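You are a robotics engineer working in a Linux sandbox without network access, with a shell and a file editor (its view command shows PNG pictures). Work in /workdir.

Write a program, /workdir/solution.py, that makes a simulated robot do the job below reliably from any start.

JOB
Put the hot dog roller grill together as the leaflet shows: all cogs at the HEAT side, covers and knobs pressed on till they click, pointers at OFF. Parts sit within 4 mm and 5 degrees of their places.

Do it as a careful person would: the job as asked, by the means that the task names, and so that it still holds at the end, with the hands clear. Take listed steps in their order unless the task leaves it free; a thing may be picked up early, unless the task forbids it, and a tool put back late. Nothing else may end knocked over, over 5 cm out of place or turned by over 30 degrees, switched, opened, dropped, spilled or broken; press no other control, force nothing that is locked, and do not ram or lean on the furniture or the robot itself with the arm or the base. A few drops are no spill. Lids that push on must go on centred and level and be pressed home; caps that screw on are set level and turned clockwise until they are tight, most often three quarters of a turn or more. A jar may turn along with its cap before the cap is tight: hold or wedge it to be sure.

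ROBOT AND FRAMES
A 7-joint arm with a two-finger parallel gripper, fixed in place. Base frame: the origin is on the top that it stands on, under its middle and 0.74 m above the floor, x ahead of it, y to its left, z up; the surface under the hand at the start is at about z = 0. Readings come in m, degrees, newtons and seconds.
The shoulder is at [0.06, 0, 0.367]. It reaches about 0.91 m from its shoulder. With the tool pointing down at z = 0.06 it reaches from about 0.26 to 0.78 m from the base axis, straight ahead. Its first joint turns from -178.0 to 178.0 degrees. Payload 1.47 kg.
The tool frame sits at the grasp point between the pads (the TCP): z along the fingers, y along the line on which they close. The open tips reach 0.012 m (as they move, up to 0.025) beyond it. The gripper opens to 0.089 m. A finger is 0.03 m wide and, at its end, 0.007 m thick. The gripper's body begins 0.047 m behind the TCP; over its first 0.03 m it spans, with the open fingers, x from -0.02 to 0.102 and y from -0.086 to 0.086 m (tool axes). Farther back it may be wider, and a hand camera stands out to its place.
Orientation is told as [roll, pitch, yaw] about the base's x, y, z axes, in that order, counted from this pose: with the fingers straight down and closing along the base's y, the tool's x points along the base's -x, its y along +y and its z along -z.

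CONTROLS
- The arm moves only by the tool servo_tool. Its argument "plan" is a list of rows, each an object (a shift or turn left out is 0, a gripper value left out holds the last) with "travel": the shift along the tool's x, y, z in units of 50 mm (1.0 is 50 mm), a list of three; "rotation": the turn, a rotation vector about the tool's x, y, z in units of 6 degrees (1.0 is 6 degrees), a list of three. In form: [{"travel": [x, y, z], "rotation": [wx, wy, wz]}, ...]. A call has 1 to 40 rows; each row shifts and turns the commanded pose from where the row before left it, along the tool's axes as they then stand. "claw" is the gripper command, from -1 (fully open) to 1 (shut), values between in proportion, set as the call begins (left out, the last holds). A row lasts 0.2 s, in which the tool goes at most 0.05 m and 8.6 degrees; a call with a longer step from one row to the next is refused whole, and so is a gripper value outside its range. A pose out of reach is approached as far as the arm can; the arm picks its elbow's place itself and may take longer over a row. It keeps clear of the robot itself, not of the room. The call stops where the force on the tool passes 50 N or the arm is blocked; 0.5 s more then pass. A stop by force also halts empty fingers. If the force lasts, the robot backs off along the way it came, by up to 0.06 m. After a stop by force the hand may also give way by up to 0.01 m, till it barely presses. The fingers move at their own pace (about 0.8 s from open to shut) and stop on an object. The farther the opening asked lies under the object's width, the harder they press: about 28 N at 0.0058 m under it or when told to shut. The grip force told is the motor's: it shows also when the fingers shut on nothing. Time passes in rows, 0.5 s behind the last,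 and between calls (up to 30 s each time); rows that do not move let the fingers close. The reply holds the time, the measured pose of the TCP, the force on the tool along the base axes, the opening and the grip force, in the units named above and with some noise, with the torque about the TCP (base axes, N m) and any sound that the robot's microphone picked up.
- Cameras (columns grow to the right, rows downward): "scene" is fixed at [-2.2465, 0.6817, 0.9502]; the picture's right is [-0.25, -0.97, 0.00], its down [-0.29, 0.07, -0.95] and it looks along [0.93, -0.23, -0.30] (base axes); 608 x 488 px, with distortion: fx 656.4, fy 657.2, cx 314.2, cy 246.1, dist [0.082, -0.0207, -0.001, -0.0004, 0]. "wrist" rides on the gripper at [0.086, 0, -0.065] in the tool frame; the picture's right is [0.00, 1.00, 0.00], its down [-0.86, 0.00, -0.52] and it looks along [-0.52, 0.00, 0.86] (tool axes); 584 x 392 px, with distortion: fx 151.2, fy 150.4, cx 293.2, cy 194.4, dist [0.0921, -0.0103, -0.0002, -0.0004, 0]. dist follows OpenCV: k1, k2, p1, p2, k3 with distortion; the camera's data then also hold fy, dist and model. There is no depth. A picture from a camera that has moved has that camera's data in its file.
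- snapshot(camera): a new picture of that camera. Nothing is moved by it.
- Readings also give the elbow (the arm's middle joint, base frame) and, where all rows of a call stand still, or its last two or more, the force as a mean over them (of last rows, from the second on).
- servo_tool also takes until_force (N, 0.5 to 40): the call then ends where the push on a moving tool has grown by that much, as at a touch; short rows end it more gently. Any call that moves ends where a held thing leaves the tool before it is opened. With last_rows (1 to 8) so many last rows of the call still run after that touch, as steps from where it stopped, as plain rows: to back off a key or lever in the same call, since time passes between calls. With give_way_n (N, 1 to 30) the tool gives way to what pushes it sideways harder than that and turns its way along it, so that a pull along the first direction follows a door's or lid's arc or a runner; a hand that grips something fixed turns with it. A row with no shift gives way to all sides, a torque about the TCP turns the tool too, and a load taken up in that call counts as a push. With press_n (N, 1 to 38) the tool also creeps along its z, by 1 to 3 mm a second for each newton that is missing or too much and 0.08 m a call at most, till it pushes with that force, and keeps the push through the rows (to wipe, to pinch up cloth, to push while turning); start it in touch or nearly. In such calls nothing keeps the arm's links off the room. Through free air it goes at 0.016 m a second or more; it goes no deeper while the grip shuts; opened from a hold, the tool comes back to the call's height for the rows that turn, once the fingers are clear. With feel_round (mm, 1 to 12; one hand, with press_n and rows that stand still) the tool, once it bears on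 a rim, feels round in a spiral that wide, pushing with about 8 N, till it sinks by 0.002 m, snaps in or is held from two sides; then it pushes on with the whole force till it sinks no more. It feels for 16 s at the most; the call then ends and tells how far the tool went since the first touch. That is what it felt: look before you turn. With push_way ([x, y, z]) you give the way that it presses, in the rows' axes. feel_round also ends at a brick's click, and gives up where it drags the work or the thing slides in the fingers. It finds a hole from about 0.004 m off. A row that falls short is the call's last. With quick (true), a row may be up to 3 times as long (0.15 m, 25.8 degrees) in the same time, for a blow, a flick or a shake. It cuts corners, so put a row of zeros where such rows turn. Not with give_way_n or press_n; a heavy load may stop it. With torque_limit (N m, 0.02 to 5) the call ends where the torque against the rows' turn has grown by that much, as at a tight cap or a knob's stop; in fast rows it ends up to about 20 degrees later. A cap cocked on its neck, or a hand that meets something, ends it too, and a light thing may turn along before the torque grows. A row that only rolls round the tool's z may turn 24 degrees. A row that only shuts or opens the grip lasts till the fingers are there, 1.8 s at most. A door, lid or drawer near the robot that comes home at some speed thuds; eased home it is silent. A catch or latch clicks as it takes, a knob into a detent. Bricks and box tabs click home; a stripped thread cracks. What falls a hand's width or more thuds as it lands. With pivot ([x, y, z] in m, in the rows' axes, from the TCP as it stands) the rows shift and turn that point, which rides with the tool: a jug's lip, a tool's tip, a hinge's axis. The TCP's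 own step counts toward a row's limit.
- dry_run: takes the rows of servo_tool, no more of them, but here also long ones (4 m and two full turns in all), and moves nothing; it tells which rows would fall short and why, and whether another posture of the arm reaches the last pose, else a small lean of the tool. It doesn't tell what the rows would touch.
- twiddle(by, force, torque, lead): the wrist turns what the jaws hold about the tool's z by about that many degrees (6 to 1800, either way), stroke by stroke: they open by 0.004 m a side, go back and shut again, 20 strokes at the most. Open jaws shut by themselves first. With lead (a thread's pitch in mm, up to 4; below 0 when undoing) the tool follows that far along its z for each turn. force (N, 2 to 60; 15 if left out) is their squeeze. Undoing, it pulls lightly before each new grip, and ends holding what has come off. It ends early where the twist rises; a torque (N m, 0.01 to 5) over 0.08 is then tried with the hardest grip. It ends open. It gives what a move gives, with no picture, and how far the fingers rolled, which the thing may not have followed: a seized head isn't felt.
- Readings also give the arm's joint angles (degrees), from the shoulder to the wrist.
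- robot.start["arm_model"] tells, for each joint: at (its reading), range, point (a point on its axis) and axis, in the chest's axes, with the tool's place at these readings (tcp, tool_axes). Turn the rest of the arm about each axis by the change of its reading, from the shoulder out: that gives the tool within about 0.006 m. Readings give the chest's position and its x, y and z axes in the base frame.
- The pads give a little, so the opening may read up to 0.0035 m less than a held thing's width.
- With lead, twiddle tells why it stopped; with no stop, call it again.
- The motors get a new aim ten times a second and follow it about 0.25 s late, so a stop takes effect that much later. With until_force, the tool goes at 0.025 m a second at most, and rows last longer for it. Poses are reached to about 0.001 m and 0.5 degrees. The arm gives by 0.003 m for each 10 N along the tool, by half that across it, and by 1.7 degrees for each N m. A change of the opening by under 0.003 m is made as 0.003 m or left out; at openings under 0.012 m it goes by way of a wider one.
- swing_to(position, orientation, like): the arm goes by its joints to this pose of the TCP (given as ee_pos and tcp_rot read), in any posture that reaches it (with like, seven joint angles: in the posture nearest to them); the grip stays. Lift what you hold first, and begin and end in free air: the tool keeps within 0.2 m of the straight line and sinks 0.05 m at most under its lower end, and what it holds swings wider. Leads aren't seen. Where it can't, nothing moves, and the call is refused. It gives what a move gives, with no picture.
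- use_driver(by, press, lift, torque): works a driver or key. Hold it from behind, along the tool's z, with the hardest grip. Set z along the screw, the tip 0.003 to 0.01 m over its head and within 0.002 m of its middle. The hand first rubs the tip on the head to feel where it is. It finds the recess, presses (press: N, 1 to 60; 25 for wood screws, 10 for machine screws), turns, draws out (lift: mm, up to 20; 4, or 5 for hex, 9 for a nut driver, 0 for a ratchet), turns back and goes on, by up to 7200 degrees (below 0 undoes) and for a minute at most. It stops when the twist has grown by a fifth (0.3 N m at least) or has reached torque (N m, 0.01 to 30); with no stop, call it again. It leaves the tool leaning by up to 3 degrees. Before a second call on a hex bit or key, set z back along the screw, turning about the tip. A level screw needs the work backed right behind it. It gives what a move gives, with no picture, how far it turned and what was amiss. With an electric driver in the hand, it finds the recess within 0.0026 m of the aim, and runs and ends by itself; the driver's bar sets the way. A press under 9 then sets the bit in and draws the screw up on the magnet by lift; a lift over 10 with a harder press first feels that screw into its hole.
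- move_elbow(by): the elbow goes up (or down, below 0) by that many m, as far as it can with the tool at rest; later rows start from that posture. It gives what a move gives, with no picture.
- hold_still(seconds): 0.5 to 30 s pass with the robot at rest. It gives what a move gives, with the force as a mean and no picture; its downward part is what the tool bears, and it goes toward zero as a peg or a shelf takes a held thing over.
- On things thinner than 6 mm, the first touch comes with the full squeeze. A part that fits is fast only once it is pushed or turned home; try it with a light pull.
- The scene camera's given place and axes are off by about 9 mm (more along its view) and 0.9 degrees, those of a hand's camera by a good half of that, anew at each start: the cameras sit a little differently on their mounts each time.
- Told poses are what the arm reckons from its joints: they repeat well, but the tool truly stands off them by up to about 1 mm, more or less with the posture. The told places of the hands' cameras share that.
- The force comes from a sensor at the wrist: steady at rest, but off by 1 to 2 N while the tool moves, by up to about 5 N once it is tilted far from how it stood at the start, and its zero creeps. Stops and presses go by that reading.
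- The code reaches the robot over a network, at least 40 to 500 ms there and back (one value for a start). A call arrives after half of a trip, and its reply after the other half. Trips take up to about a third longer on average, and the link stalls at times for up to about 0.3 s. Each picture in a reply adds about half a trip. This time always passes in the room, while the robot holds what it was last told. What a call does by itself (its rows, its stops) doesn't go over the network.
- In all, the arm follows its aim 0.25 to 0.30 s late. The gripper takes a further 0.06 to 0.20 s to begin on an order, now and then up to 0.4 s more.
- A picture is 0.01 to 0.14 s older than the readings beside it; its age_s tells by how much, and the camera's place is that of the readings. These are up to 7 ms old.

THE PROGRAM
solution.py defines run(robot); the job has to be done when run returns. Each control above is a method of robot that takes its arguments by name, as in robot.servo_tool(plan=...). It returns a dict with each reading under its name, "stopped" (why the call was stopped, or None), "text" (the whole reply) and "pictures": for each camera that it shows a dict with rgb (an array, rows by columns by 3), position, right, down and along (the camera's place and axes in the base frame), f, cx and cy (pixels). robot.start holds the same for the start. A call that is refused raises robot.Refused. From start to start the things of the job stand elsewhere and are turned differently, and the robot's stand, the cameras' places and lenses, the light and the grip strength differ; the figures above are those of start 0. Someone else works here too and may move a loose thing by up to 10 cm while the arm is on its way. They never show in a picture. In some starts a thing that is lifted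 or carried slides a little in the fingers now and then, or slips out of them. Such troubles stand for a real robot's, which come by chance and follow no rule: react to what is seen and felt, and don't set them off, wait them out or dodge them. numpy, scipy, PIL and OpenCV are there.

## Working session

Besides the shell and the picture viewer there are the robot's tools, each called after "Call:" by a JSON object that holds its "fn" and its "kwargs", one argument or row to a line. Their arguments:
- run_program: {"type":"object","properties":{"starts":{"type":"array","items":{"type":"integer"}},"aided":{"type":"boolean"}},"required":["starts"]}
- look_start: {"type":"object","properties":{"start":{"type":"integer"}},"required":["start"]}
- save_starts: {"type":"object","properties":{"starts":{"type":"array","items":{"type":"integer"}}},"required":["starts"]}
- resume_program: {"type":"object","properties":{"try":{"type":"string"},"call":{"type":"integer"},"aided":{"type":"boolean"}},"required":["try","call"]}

Start 0 reads:
time_s: 0.0
ee_pos: [0.4422, 0.1369, 0.2986]
tcp_rot: [0.0, 0.0, -0.1]
force: [0.0, 0.0, 0.0]
moment: [0.0, 0.0, 0.0]
finger_gap: 0.0888
grasp_force: 0.0
joint angles: [94.1, -29.5, -67.1, 131.2, -30.1, 64.5, -136.0]
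elbow: [0.1169, -0.1229, 0.632]
chest position: [-0.0001, -0.0, 0.367]
chest axes: [[1.0, -0.0002, 0.0], [0.0002, 1.0, 0.0], [0.0, 0.0, 1.0]]
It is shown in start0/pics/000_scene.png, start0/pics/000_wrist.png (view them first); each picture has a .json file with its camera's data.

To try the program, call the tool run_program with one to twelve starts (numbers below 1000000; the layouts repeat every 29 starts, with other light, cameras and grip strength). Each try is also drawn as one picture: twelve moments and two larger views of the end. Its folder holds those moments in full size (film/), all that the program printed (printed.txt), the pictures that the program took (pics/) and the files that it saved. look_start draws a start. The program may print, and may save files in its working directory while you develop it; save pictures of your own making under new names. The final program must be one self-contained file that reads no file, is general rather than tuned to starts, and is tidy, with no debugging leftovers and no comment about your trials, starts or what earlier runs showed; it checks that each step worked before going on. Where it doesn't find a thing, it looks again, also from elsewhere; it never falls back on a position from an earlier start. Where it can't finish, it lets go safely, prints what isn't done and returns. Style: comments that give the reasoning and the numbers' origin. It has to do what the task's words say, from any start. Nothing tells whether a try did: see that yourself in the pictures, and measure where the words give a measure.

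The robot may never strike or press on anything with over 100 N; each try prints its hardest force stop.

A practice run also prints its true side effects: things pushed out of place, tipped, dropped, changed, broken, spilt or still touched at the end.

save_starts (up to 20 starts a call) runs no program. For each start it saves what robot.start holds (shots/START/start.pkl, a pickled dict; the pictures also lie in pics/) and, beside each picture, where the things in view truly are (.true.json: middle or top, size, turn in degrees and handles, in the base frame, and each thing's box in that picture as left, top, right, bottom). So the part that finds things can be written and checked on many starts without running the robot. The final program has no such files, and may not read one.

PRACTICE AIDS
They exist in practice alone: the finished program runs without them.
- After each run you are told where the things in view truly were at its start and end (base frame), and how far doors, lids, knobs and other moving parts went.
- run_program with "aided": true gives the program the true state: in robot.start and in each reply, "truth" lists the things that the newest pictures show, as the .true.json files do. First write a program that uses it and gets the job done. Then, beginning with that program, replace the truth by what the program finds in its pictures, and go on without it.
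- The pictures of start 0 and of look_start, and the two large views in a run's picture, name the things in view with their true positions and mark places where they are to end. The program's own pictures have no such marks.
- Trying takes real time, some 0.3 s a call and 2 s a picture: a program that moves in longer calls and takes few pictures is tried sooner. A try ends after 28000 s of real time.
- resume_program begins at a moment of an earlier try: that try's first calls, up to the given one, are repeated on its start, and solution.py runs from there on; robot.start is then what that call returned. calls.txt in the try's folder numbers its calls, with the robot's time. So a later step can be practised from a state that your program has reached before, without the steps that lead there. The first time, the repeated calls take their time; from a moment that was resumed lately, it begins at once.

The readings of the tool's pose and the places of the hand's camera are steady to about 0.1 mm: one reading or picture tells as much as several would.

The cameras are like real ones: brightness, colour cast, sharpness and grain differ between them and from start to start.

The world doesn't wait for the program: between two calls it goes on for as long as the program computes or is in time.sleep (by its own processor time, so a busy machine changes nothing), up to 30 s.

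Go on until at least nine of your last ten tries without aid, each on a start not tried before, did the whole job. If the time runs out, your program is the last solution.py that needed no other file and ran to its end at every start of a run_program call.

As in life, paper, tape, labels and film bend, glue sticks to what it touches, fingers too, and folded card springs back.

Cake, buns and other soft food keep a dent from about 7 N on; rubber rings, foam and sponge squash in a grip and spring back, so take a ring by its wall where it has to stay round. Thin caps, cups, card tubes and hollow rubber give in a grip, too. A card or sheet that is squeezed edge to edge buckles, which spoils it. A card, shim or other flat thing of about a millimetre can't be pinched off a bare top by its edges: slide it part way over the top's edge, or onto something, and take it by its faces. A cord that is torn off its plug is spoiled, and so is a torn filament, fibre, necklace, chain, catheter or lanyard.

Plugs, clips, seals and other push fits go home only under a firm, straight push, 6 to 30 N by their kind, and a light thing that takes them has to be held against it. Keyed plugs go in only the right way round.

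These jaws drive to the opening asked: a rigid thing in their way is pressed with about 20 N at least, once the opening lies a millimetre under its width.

```bash
cd /workdir; ls -laR . | head -50; cat start0/pics/*.json; nproc; free -g; python3 -c "import cv2, numpy, scipy; print(cv2.__version__, numpy.__version__, scipy.__version__)"; pip list 2>/dev/null
```

```text
.:
total 16
drwxr-xr-x  4 agent agent 4096 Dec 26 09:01 .
drwxr-xr-x 22 root  root  4096 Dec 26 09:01 ..
drwxr-xr-x  2 agent agent 4096 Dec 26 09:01 pics
drwxr-xr-x  3 agent agent 4096 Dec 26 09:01 start0

./pics:
total 8
drwxr-xr-x 2 agent agent 4096 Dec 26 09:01 .
drwxr-xr-x 4 agent agent 4096 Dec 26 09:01 ..

./start0:
total 12
drwxr-xr-x 3 agent agent 4096 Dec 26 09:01 .
drwxr-xr-x 4 agent agent 4096 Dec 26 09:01 ..
drwxr-xr-x 2 agent agent 4096 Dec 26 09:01 pics

./start0/pics:
total 784
drwxr-xr-x 2 agent agent   4096 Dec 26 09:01 .
drwxr-xr-x 3 agent agent   4096 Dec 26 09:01 ..
-rw-r--r-- 1 agent agent    278 Jan  1  1970 000_scene.json
-rw-r--r-- 1 agent agent 394868 Jan  1  1970 000_scene.png
-rw-r--r-- 1 agent agent    269 Jan  1  1970 000_wrist.json
-rw-r--r-- 1 agent agent 385046 Jan  1  1970 000_wrist.png
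{"position": [-2.2465, 0.6817, 0.9502], "right": [-0.2452, -0.9695, 0.0], "down": [-0.2884, 0.0729, -0.9547], "along": [0.9256, -0.2341, -0.2975], "f": 656.4, "cx": 314.2, "cy": 246.1, "fy": 657.2, "dist": [0.082, -0.0207, -0.001, -0.0004, 0], "model": "radial", "age_s": 0.078}{"position": [0.3559, 0.1369, 0.3634], "right": [0.0011, 1.0, 0.0018], "down": [0.856, -0.0018, 0.517], "along": [0.517, 0.001, -0.856], "f": 151.2, "cx": 293.2, "cy": 194.4, "fy": 150.4, "dist": [0.0921, -0.0103, -0.0002, -0.0004, 0], "model": "radial", "age_s": 0.04}2
               total        used        free      shared  buff/cache   available
Mem:               3           0           3           0           0           3
Swap:              0           0           0
4.12.0 2.3.5 1.16.1
```

View /workdir/start0/pics/000_scene.png

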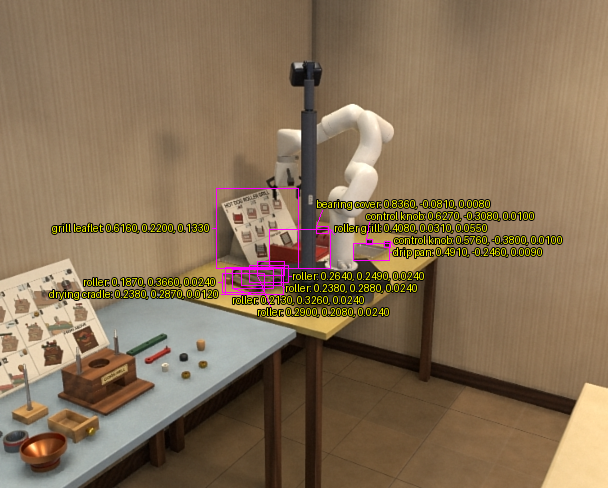

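View /workdir/start0/pics/000_wrist.png

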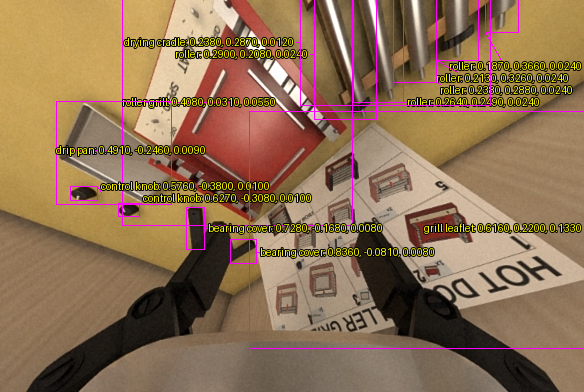

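Call:
{"fn": "save_starts", "kwargs": {
  "starts": [0,1,2,3,4,5,6,7,8,9,10,11,12,13,14,15,16,17,18,19]
}}

```text
shots/0: start.pkl, pics/000_scene.true.json, pics/000_wrist.true.json
shots/1: start.pkl, pics/000_scene.true.json, pics/000_wrist.true.json
shots/2: start.pkl, pics/000_scene.true.json, pics/000_wrist.true.json
shots/3: start.pkl, pics/000_scene.true.json, pics/000_wrist.true.json
shots/4: start.pkl, pics/000_scene.true.json, pics/000_wrist.true.json
shots/5: start.pkl, pics/000_scene.true.json, pics/000_wrist.true.json
shots/6: start.pkl, pics/000_scene.true.json, pics/000_wrist.true.json
shots/7: start.pkl, pics/000_scene.true.json, pics/000_wrist.true.json
shots/8: start.pkl, pics/000_scene.true.json, pics/000_wrist.true.json
shots/9: start.pkl, pics/000_scene.true.json, pics/000_wrist.true.json
shots/10: start.pkl, pics/000_scene.true.json, pics/000_wrist.true.json
shots/11: start.pkl, pics/000_scene.true.json, pics/000_wrist.true.json
shots/12: start.pkl, pics/000_scene.true.json, pics/000_wrist.true.json
shots/13: start.pkl, pics/000_scene.true.json, pics/000_wrist.true.json
shots/14: start.pkl, pics/000_scene.true.json, pics/000_wrist.true.json
shots/15: start.pkl, pics/000_scene.true.json, pics/000_wrist.true.json
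shots/16: start.pkl, pics/000_scene.true.json, pics/000_wrist.true.json
shots/17: start.pkl, pics/000_scene.true.json, pics/000_wrist.true.json
shots/18: start.pkl, pics/000_scene.true.json, pics/000_wrist.true.json
shots/19: start.pkl, pics/000_scene.true.json, pics/000_wrist.true.json
```

Call:
{"fn": "look_start", "kwargs": {
  "start": 1
}}

```text
time_s: 0.0
ee_pos: [0.1372, -0.4152, 0.3322]
tcp_rot: [0.0, 0.0, 0.0]
force: [0.0, 0.0, 0.0]
moment: [0.0, 0.0, 0.0]
finger_gap: 0.0888
grasp_force: 0.1
joint angles: [-83.6, -9.1, 3.9, 125.9, 0.7, 63.1, 99.9]
elbow: [0.064, -0.0049, 0.665]
chest position: [0.0001, -0.0, 0.3671]
chest axes: [[1.0, 0.0, 0.0], [0.0, 1.0, 0.0], [0.0, 0.0, 1.0]]
pictures: runs/002_start1/pics/000_scene.png, runs/002_start1/pics/000_wrist.png
```

```bash
cd /workdir; cat shots/0/pics/000_scene.true.json; echo; cat shots/0/pics/000_wrist.true.json; echo; python3 -c "
import pickle
d=pickle.load(open('shots/0/start.pkl','rb'))
for k,v in d.items():
    if k=='pictures':
        for c,p in v.items(): print(c,{a:(b if a!='rgb' else b.shape) for a,b in p.items()})
    else: print(k,v)
"; ls shots/0/pics
```

```text
{"time_s": 0.0, "things": [{"name": "roller grill", "centre": [0.408, 0.031, 0.055], "size": [0.27, 0.268, 0.109], "yaw": -42.0, "tilt": 0, "foot_top_z": [0.0, 0.109], "box": [269, 229, 330, 268]}, {"name": "drip pan", "centre": [0.491, -0.246, 0.009], "size": [0.16, 0.16, 0.018], "yaw": 132.0, "tilt": 0, "foot_top_z": [0.0, 0.018], "box": [353, 243, 389, 260]}, {"name": "roller", "centre": [0.187, 0.366, 0.024], "size": [0.238, 0.032, 0.032], "yaw": 33.0, "tilt": 3, "foot_top_z": [0.007, 0.04], "box": [222, 273, 264, 292]}, {"name": "roller", "centre": [0.213, 0.326, 0.024], "size": [0.238, 0.032, 0.032], "yaw": -147.0, "tilt": 3, "foot_top_z":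 [0.007, 0.04], "box": [232, 269, 273, 288]}, {"name": "roller", "centre": [0.238, 0.288, 0.024], "size": [0.238, 0.032, 0.032], "yaw": 33.0, "tilt": 3, "foot_top_z": [0.007, 0.04], "box": [241, 267, 281, 285]}, {"name": "roller", "centre": [0.264, 0.249, 0.024], "size": [0.238, 0.032, 0.032], "yaw": 33.0, "tilt": 3, "foot_top_z": [0.007, 0.04], "box": [249, 265, 288, 282]}, {"name": "roller", "centre": [0.29, 0.208, 0.024], "size": [0.238, 0.032, 0.032], "yaw": -147.0, "tilt": 3, "foot_top_z": [0.007, 0.04], "box": [257, 261, 284, 275]}, {"name": "bearing cover", "centre": [0.728, -0.168, 0.008], "size": [0.03, 0.208, 0.016], "yaw": 76.0, "tilt": 0, "foot_top_z": [0.0, 0.016]}, {"name": "control knob", "centre": [0.627, -0.308, 0.01], "size": [0.032, 0.032, 0.02], "yaw": 84.0, "tilt": 0, "foot_top_z": [0.0, 0.02], "box": [366, 239, 372, 244]}, {"name": "bearing cover", "centre": [0.836, -0.081, 0.008], "size": [0.03, 0.208, 0.016], "yaw": -142.0, "tilt": 0, "foot_top_z": [0.0, 0.016], "box": [316, 226, 328, 233]}, {"name": "control knob", "centre": [0.576, -0.38, 0.01], "size": [0.032, 0.032, 0.02], "yaw": -129.0, "tilt": 0, "foot_top_z": [0.0, 0.02], "box": [384, 241, 390, 247]}, {"name": "grill leaflet", "centre": [0.616, 0.22, 0.133], "size": [0.42, 0.193, 0.265], "yaw": -45.0, "tilt": 0, "foot_top_z": [0.0, 0.265], "box": [216, 188, 298, 268]}, {"name": "drying cradle", "centre": [0.238, 0.287, 0.012], "size": [0.236, 0.16, 0.024], "yaw": -57.0, "tilt": 0, "foot_top_z": [0.0, 0.024], "box": [225, 267, 283, 294]}]}
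{"time_s": 0.0, "things": [{"name": "roller grill", "centre": [0.408, 0.031, 0.055], "size": [0.27, 0.268, 0.109], "yaw": -42.0, "tilt": 0, "foot_top_z": [0.0, 0.109], "box": [122, -15, 352, 225]}, {"name": "drip pan", "centre": [0.491, -0.246, 0.009], "size": [0.16, 0.16, 0.018], "yaw": 132.0, "tilt": 0, "foot_top_z": [0.0, 0.018], "box": [56, 101, 171, 204]}, {"name": "roller", "centre": [0.187, 0.366, 0.024], "size": [0.238, 0.032, 0.032], "yaw": 33.0, "tilt": 3, "foot_top_z": [0.007, 0.04], "box": [485, -19, 518, 32]}, {"name": "roller", "centre": [0.213, 0.326, 0.024], "size": [0.238, 0.032, 0.032], "yaw": -147.0, "tilt": 3, "foot_top_z": [0.007, 0.04], "box": [436, -16, 478, 60]}, {"name": "roller", "centre": [0.238, 0.288, 0.024], "size": [0.238, 0.032, 0.032], "yaw": 33.0, "tilt": 3, "foot_top_z": [0.007, 0.04], "box": [393, -12, 436, 82]}, {"name": "roller", "centre": [0.264, 0.249, 0.024], "size": [0.238, 0.032, 0.032], "yaw": 33.0, "tilt": 3, "foot_top_z": [0.007, 0.04], "box": [353, -10, 403, 102]}, {"name": "roller", "centre": [0.29, 0.208, 0.024], "size": [0.238, 0.032, 0.032], "yaw": -147.0, "tilt": 3, "foot_top_z": [0.007, 0.04], "box": [314, -8, 376, 119]}, {"name": "bearing cover", "centre": [0.728, -0.168, 0.008], "size": [0.03, 0.208, 0.016], "yaw": 76.0, "tilt": 0, "foot_top_z": [0.0, 0.016], "box": [186, 207, 204, 249]}, {"name": "control knob", "centre": [0.627, -0.308, 0.01], "size": [0.032, 0.032, 0.02], "yaw": 84.0, "tilt": 0, "foot_top_z": [0.0, 0.02], "box": [118, 203, 139, 216]}, {"name": "bearing cover", "centre": [0.836, -0.081, 0.008], "size": [0.03, 0.208, 0.016], "yaw": -142.0, "tilt": 0, "foot_top_z": [0.0, 0.016], "box": [230, 239, 256, 263]}, {"name": "control knob", "centre": [0.576, -0.38, 0.01], "size": [0.032, 0.032, 0.02], "yaw":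 -129.0, "tilt": 0, "foot_top_z": [0.0, 0.02], "box": [70, 186, 97, 200]}, {"name": "grill leaflet", "centre": [0.616, 0.22, 0.133], "size": [0.42, 0.193, 0.265], "yaw": -45.0, "tilt": 0, "foot_top_z": [0.0, 0.265], "box": [249, 111, 598, 348]}, {"name": "drying cradle", "centre": [0.238, 0.287, 0.012], "size": [0.236, 0.16, 0.024], "yaw": -57.0, "tilt": 0, "foot_top_z": [0.0, 0.024], "box": [300, -17, 490, 105]}]}
stopped None
text time_s: 0.0
ee_pos: [0.4422, 0.1369, 0.2986]
tcp_rot: [0.0, 0.0, -0.1]
force: [0.0, 0.0, 0.0]
moment: [0.0, 0.0, 0.0]
finger_gap: 0.0888
grasp_force: 0.0
joint angles: [94.1, -29.5, -67.1, 131.2, -30.1, 64.5, -136.0]
elbow: [0.1169, -0.1229, 0.632]
chest position: [-0.0001, -0.0, 0.367]
chest axes: [[1.0, -0.0002, 0.0], [0.0002, 1.0, 0.0], [0.0, 0.0, 1.0]]
time_s 0.0
ee_pos [0.4422, 0.1369, 0.2986]
tcp_rot [0.0, 0.0, -0.1]
force [0.0, 0.0, 0.0]
moment [0.0, 0.0, 0.0]
finger_gap 0.0888
grasp_force 0.0
joint angles [94.1, -29.5, -67.1, 131.2, -30.1, 64.5, -136.0]
elbow [0.1169, -0.1229, 0.632]
chest position [-0.0001, -0.0, 0.367]
chest axes [[1.0, -0.0002, 0.0], [0.0002, 1.0, 0.0], [0.0, 0.0, 1.0]]
scene {'position': array([-2.2465,  0.6817,  0.9502]), 'right': array([-0.2452, -0.9695,  0.    ]), 'down': array([-0.2884,  0.0729, -0.9547]), 'along': array([ 0.9256, -0.2341, -0.2975]), 'f': 656.4, 'cx': 314.2, 'cy': 246.1, 'fy': 657.2, 'dist': array([ 0.082 , -0.0207, -0.001 , -0.0004,  0.    ]), 'model': 'radial', 'age_s': 0.078, 'rgb': (488, 608, 3)}
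wrist {'position': array([0.3559, 0.1369, 0.3634]), 'right': array([0.0011, 1.    , 0.0018]), 'down': array([ 0.856 , -0.0018,  0.517 ]), 'along': array([ 0.517,  0.001, -0.856]), 'f': 151.2, 'cx': 293.2, 'cy': 194.4, 'fy': 150.4, 'dist': array([ 0.0921, -0.0103, -0.0002, -0.0004,  0.    ]), 'model': 'radial', 'age_s': 0.04, 'rgb': (392, 584, 3)}
arm_model {'at': [94.08, -29.47, -67.11, 131.25, -30.11, 64.49, -135.97], 'range': [[-175.0, 175.0], [-116.0, 118.0], [-175.0, 175.0], [-3.0, 181.0], [-175.0, 175.0], [-95.0, 178.0], [-175.0, 175.0]], 'point': [[0.06, 0.0, 0.0], [0.06, 0.0, 0.0], [0.0703, -0.1438, 0.2551], [0.1172, -0.1226, 0.2652], [0.3875, 0.0841, 0.1784], [0.3875, 0.0841, 0.1784], [0.4422, 0.1369, 0.0814]], 'axis': [[0.0, 0.0, 1.0], [-0.9975, -0.0711, 0.0], [0.035, -0.4908, 0.8706], [-0.4451, 0.7723, 0.4533], [0.6497, 0.6268, -0.4301], [-0.6942, 0.7198, 0.0004], [0.0002, 0.0007, -1.0]], 'slides': [False, False, False, False, False, False, False], 'tcp': [0.4423, 0.137, -0.0684], 'tool_axes': [[-1.0, 0.0011, -0.0002], [0.0011, 1.0, 0.0007], [0.0002, 0.0007, -1.0]]}
000_scene.json
000_scene.png
000_scene.true.json
000_wrist.json
000_wrist.png
000_wrist.true.json
```

View /workdir/runs/002_start1/pics/000_scene.png

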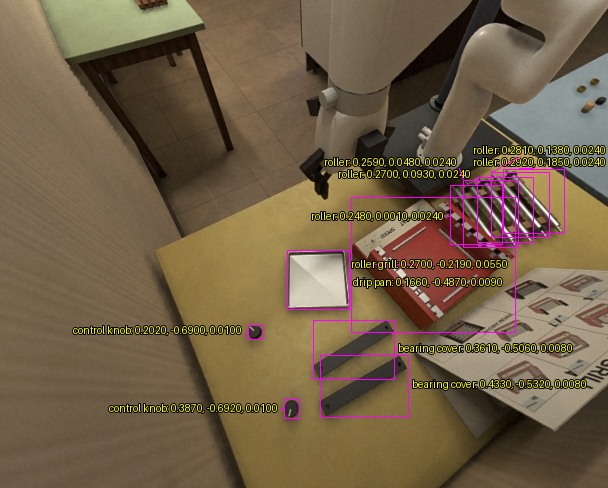

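View /workdir/runs/002_start1/pics/000_wrist.png

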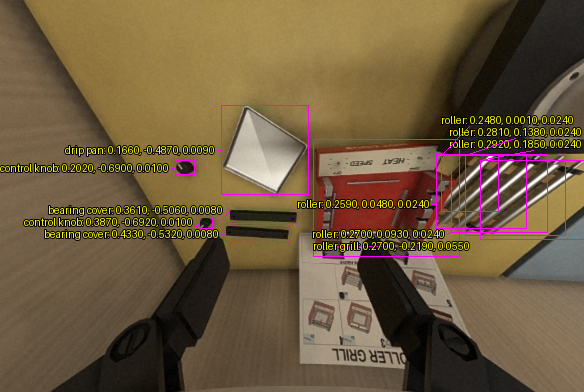

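```bash
cd /workdir; mkdir -p v; python3 -c "
import cv2, numpy as np
for cam in ['scene','wrist']:
  for k in range(2):
    ims=[cv2.resize(cv2.imread(f'shots/{i}/pics/000_{cam}.png'),(584,440 if cam=='scene' else 392)) for i in range(k*9,k*9+9)]
    cv2.imwrite(f'v/m_{cam}{k}.png',np.vstack([np.hstack(ims[r*3:r*3+3]) for r in range(3)]))
import json,pickle
for i in range(20):
    d=pickle.load(open(f'shots/{i}/start.pkl','rb'))
    print(i,d['ee_pos'],d['tcp_rot'],d['joint angles'],d['pictures']['scene']['position'],d['pictures']['scene']['f'],d['pictures']['scene']['rgb'].shape,d['pictures']['wrist']['f'],d['pictures']['wrist']['rgb'].shape)
"
```

```text
0 [0.4422, 0.1369, 0.2986] [0.0, 0.0, -0.1] [94.1, -29.5, -67.1, 131.2, -30.1, 64.5, -136.0] [-2.2465  0.6817  0.9502] 656.4 (488, 608, 3) 151.2 (392, 584, 3)
1 [0.1372, -0.4152, 0.3322] [0.0, 0.0, 0.0] [-83.6, -9.1, 3.9, 125.9, 0.7, 63.1, 99.9] [ 0.3948 -0.6468  0.7148] 278.2 (488, 608, 3) 151.2 (392, 584, 3)
2 [0.4558, 0.08, 0.2797] [0.0, 0.0, 0.0] [88.5, -31.2, -70.5, 133.2, -33.4, 62.5, -142.2] [-0.0707 -0.2959  1.4425] 648.6 (488, 608, 3) 151.2 (392, 584, 3)
3 [0.3435, -0.3652, 0.3645] [0.0, 0.0, 0.0] [-52.5, -2.6, 0.3, 113.7, 0.0, 68.9, 127.8] [-0.548   1.1668  0.6851] 656.4 (488, 608, 3) 151.2 (392, 584, 3)
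4 [0.4591, -0.0575, 0.328] [0.0, 0.0, 0.0] [-50.7, -16.4, 39.3, 129.8, 11.5, 63.5, 162.2] [-0.1455  0.7651  0.7724] 550.0 (488, 608, 3) 151.2 (392, 584, 3)
5 [0.2991, -0.2961, 0.3331] [-0.1, 0.0, 0.0] [-56.5, -17.4, 5.0, 133.6, 1.6, 63.6, 127.5] [0.0295 0.7459 0.7159] 542.6 (488, 608, 3) 151.2 (392, 584, 3)
6 [0.4341, -0.1617, 0.3063] [0.0, -0.1, -0.1] [-50.1, -11.6, 25.5, 131.7, 5.9, 58.9, 151.9] [-0.8636  0.9447  1.0861] 656.4 (488, 608, 3) 151.2 (392, 584, 3)
7 [0.088, -0.5081, 0.3725] [0.0, 0.0, -0.1] [-84.3, 6.0, -2.6, 102.2, 0.3, 71.7, 93.0] [ 0.0413 -0.4332  1.1074] 550.7 (488, 608, 3) 151.2 (392, 584, 3)
8 [0.4537, 0.093, 0.3434] [-0.3, 0.0, 0.0] [93.5, -40.0, -65.0, 125.4, -36.9, 77.4, -135.7] [-0.297   0.5067  1.1249] 656.4 (488, 608, 3) 151.2 (392, 584, 3)
9 [0.4684, 0.0717, 0.3679] [0.0, 0.0, -0.1] [91.1, -37.6, -64.8, 120.5, -34.1, 79.8, -141.2] [-0.1772 -0.5974  0.9735] 516.8 (488, 608, 3) 151.2 (392, 584, 3)
10 [0.4543, -0.0877, 0.3175] [0.0, 0.0, 0.0] [-101.2, -54.1, 68.6, 127.0, 49.4, 83.3, 127.3] [-0.3972  0.4368  0.3525] 630.1 (488, 608, 3) 151.2 (392, 584, 3)
11 [0.5025, -0.1803, 0.2866] [0.0, 0.0, 0.1] [-3.2, 4.2, -19.5, 119.1, 1.7, 56.9, 156.5] [0.6116 0.7705 0.7649] 502.9 (488, 608, 3) 151.2 (392, 584, 3)
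12 [0.2872, 0.2645, 0.2853] [0.0, -0.1, 0.0] [43.8, -20.9, 5.3, 144.8, 2.2, 55.9, -132.5] [-0.1861  0.8425  0.7051] 544.2 (488, 608, 3) 151.2 (392, 584, 3)
13 [0.4542, 0.1129, 0.2825] [0.0, 0.0, -0.1] [86.4, -21.5, -66.1, 132.7, -23.2, 58.5, -145.5] [-0.0269  0.8723  0.708 ] 471.6 (488, 608, 3) 151.2 (392, 584, 3)
14 [0.4465, 0.1217, 0.3004] [0.0, 0.0, 0.0] [93.0, -31.3, -67.5, 131.0, -31.8, 65.8, -136.8] [-0.298   0.8782  1.2059] 656.4 (488, 608, 3) 151.2 (392, 584, 3)
15 [0.4109, 0.0319, 0.3379] [-0.2, -0.2, 0.1] [80.9, -53.5, -57.1, 134.5, -43.0, 84.0, -136.1] [-0.1083  0.732   1.0024] 461.5 (488, 608, 3) 151.2 (392, 584, 3)
16 [0.0201, 0.4355, 0.3116] [0.0, 0.0, 0.0] [87.4, -5.1, 7.6, 125.3, 0.8, 59.9, -85.4] [-0.1233  1.1226  0.5802] 599.2 (488, 608, 3) 151.2 (392, 584, 3)
17 [0.2823, 0.3929, 0.2874] [0.0, 0.0, 0.0] [54.0, -0.9, 6.5, 124.8, 0.1, 56.1, -119.6] [-0.1902 -0.1299  1.4441] 602.2 (488, 608, 3) 151.2 (392, 584, 3)
18 [0.45, 0.2307, 0.2894] [0.0, 0.0, 0.0] [23.5, -0.7, 7.1, 124.3, 0.1, 56.5, -149.4] [-0.0295  0.7381  0.984 ] 430.8 (488, 608, 3) 151.2 (392, 584, 3)
19 [0.1674, 0.3975, 0.3462] [0.0, 0.2, -0.2] [68.3, -11.7, 6.0, 126.2, 1.5, 65.5, -106.2] [-0.0214  0.0734  1.1375] 450.7 (488, 608, 3) 151.2 (392, 584, 3)
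```

View /workdir/v/m_scene0.png

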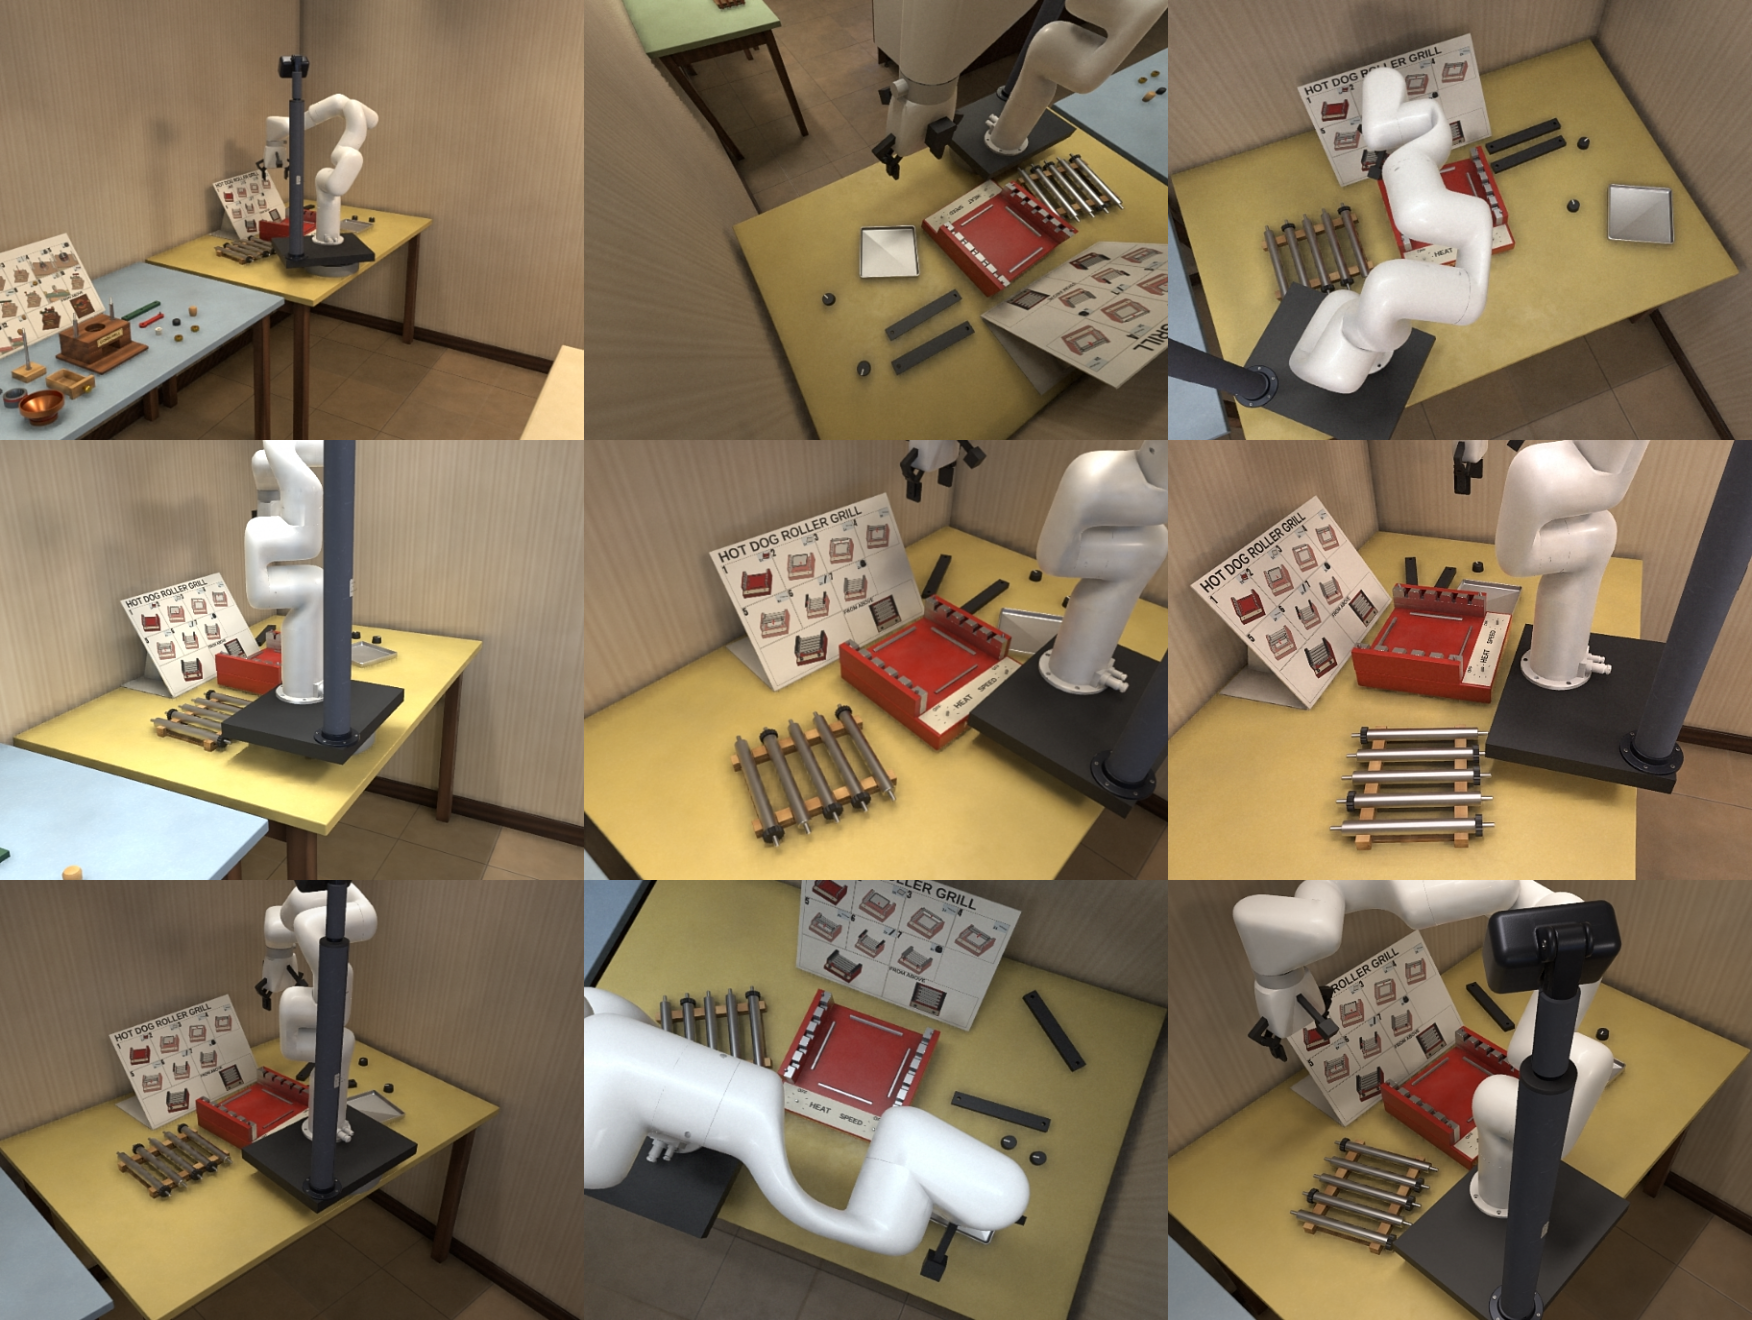

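View /workdir/v/m_wrist0.png

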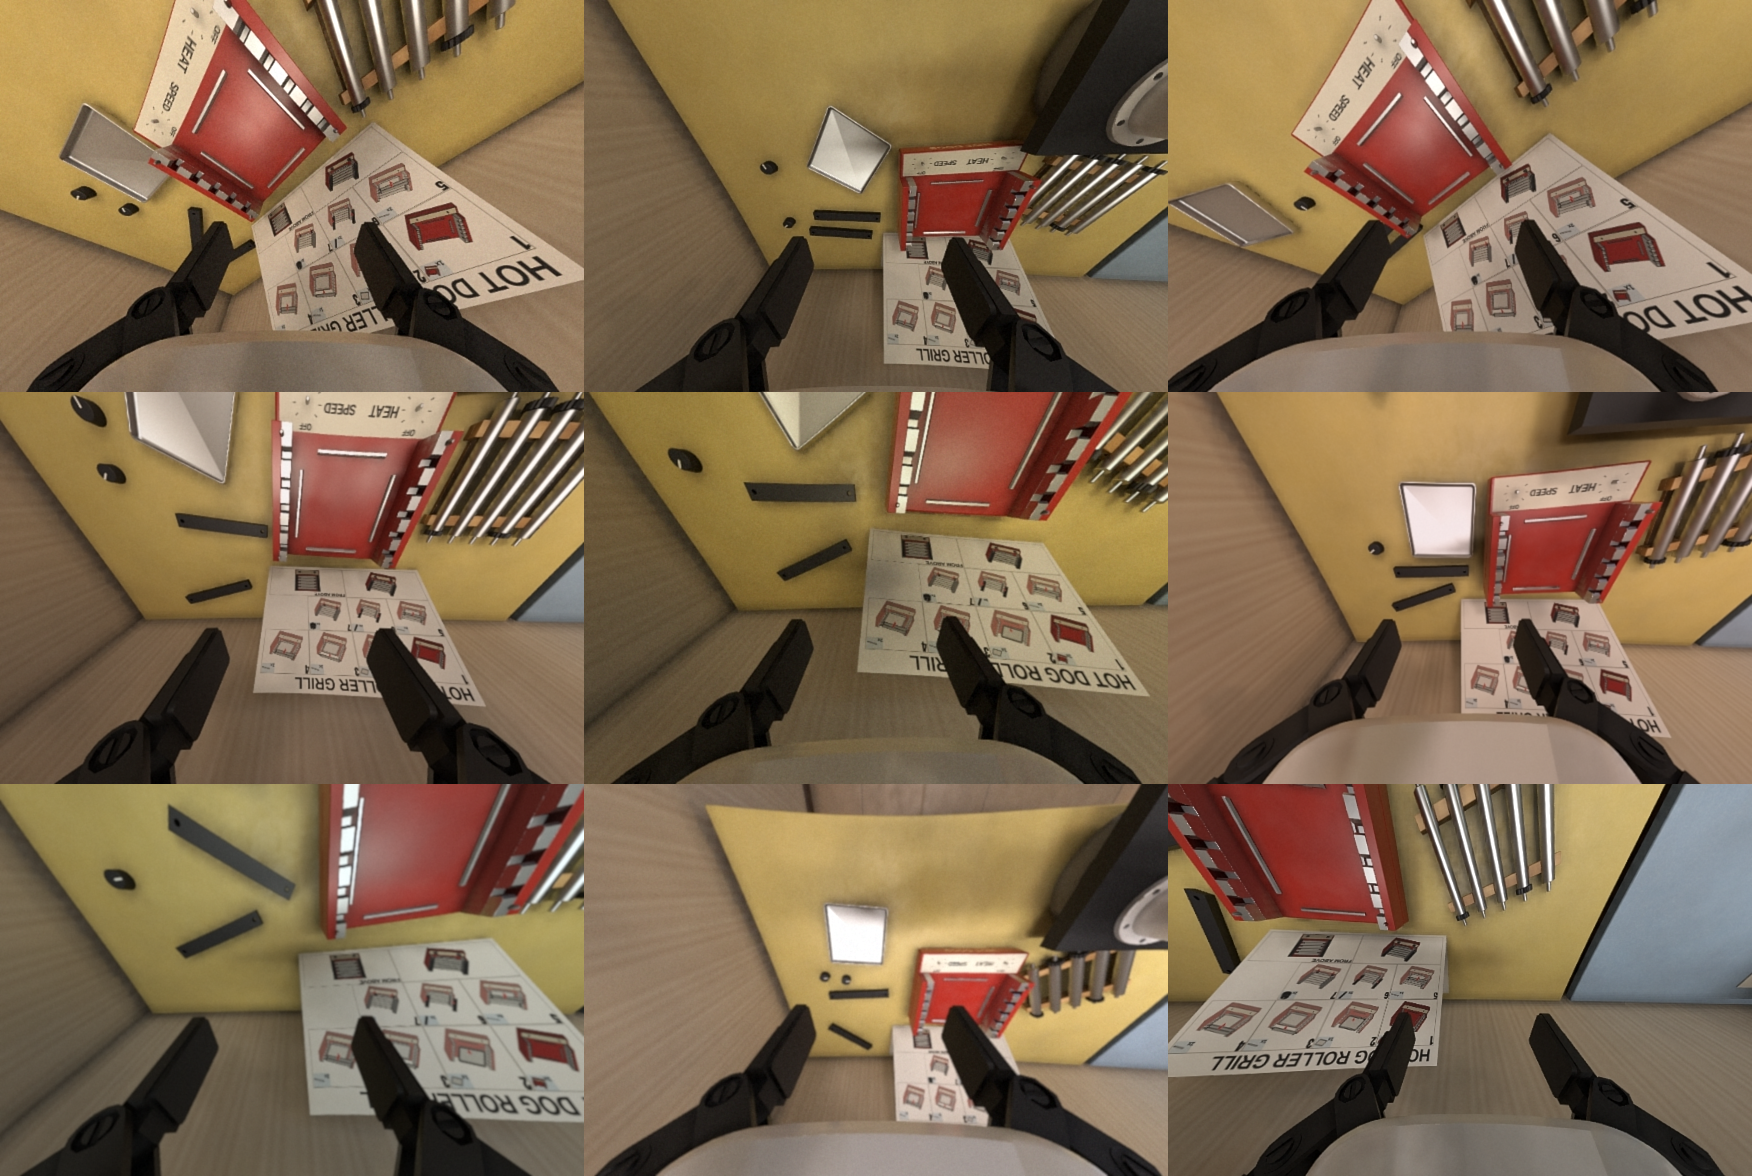

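View /workdir/v/m_scene1.png

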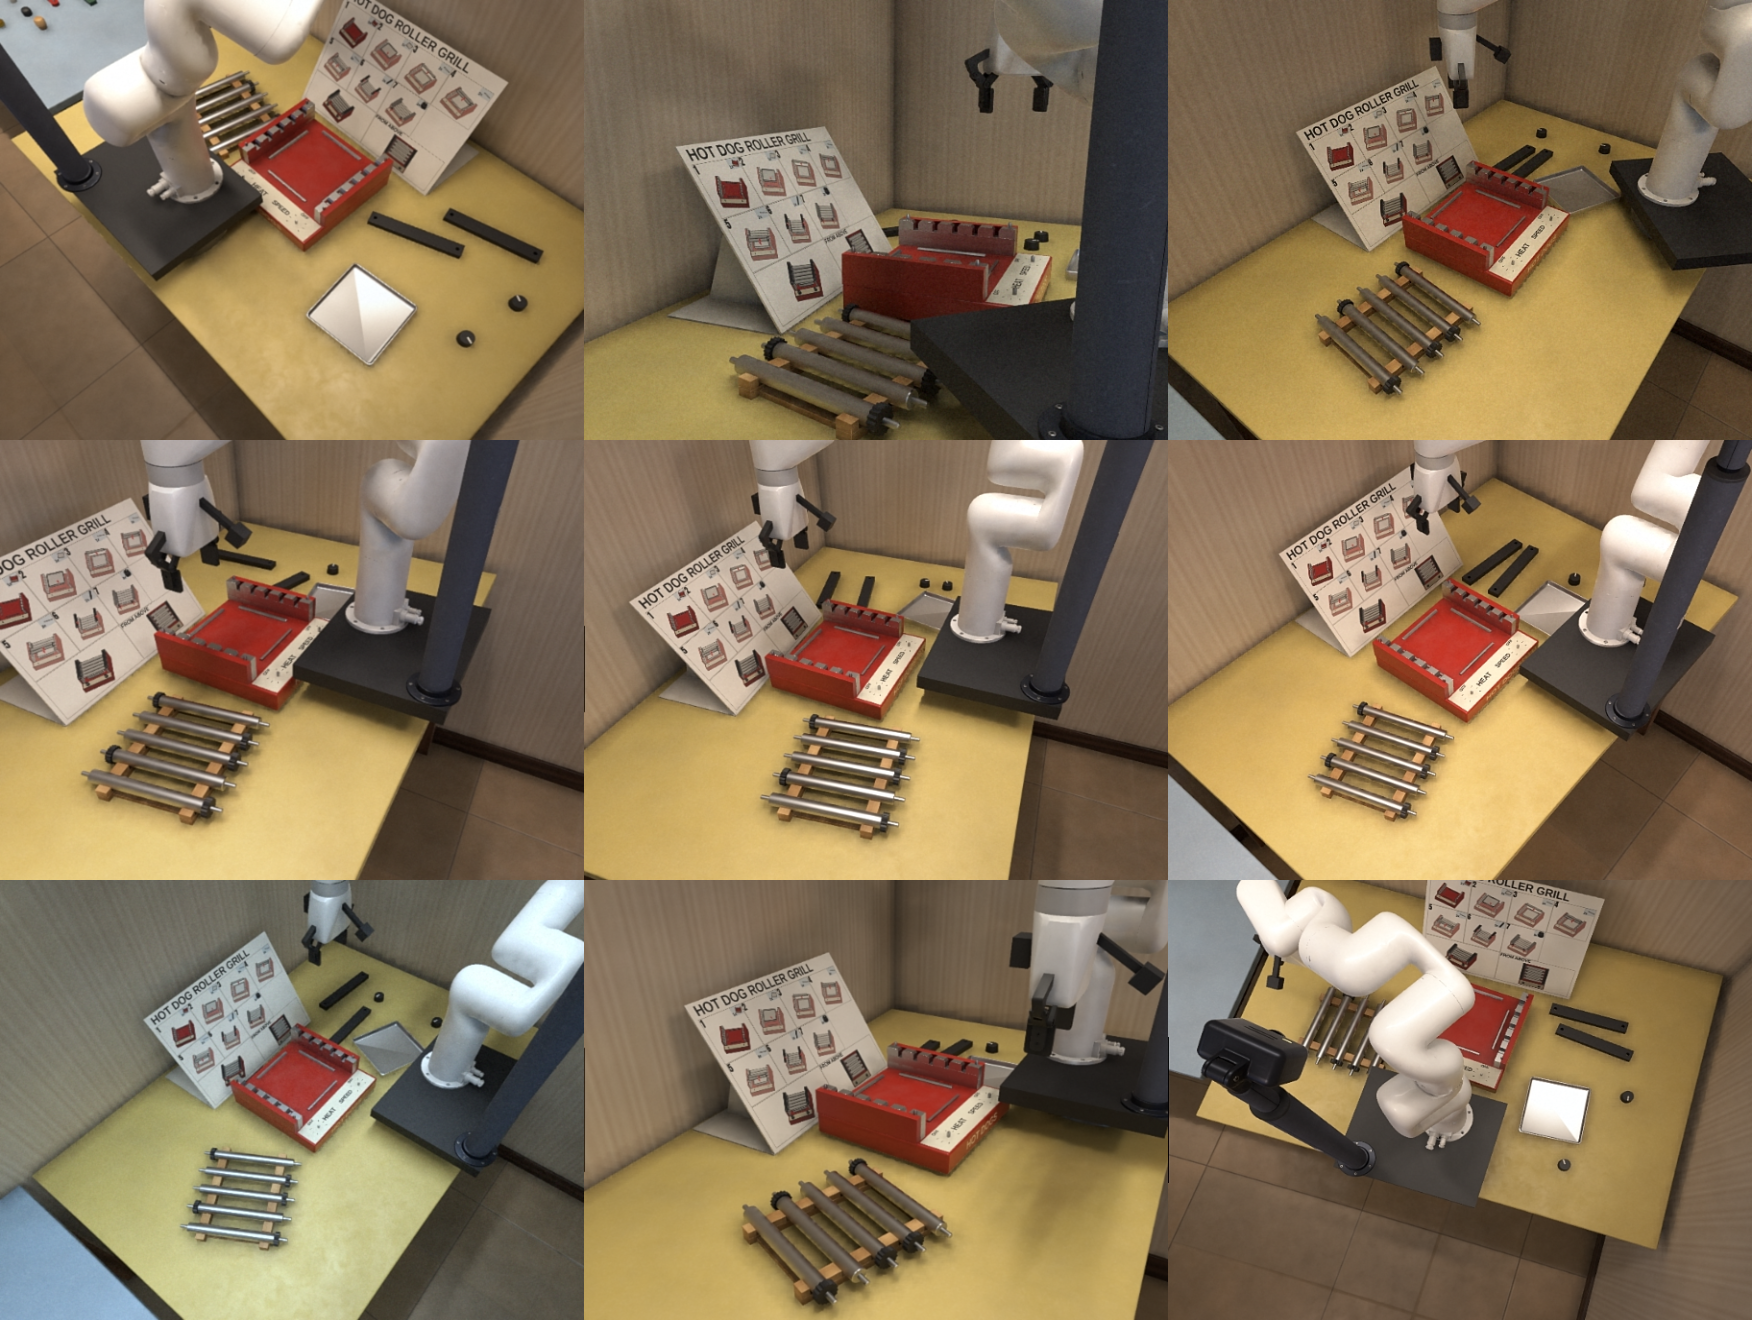

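Call:
{"fn": "save_starts", "kwargs": {
  "starts": [20,21,22,23,24,25,26,27,28,29,30,31,58,59,60]
}}

```text
shots/20: start.pkl, pics/000_scene.true.json, pics/000_wrist.true.json
shots/21: start.pkl, pics/000_scene.true.json, pics/000_wrist.true.json
shots/22: start.pkl, pics/000_scene.true.json, pics/000_wrist.true.json
shots/23: start.pkl, pics/000_scene.true.json, pics/000_wrist.true.json
shots/24: start.pkl, pics/000_scene.true.json, pics/000_wrist.true.json
shots/25: start.pkl, pics/000_scene.true.json, pics/000_wrist.true.json
shots/26: start.pkl, pics/000_scene.true.json, pics/000_wrist.true.json
shots/27: start.pkl, pics/000_scene.true.json, pics/000_wrist.true.json
shots/28: start.pkl, pics/000_scene.true.json, pics/000_wrist.true.json
shots/29: start.pkl, pics/000_scene.true.json, pics/000_wrist.true.json
shots/30: start.pkl, pics/000_scene.true.json, pics/000_wrist.true.json
shots/31: start.pkl, pics/000_scene.true.json, pics/000_wrist.true.json
shots/58: start.pkl, pics/000_scene.true.json, pics/000_wrist.true.json
shots/59: start.pkl, pics/000_scene.true.json, pics/000_wrist.true.json
shots/60: start.pkl, pics/000_scene.true.json, pics/000_wrist.true.json
```

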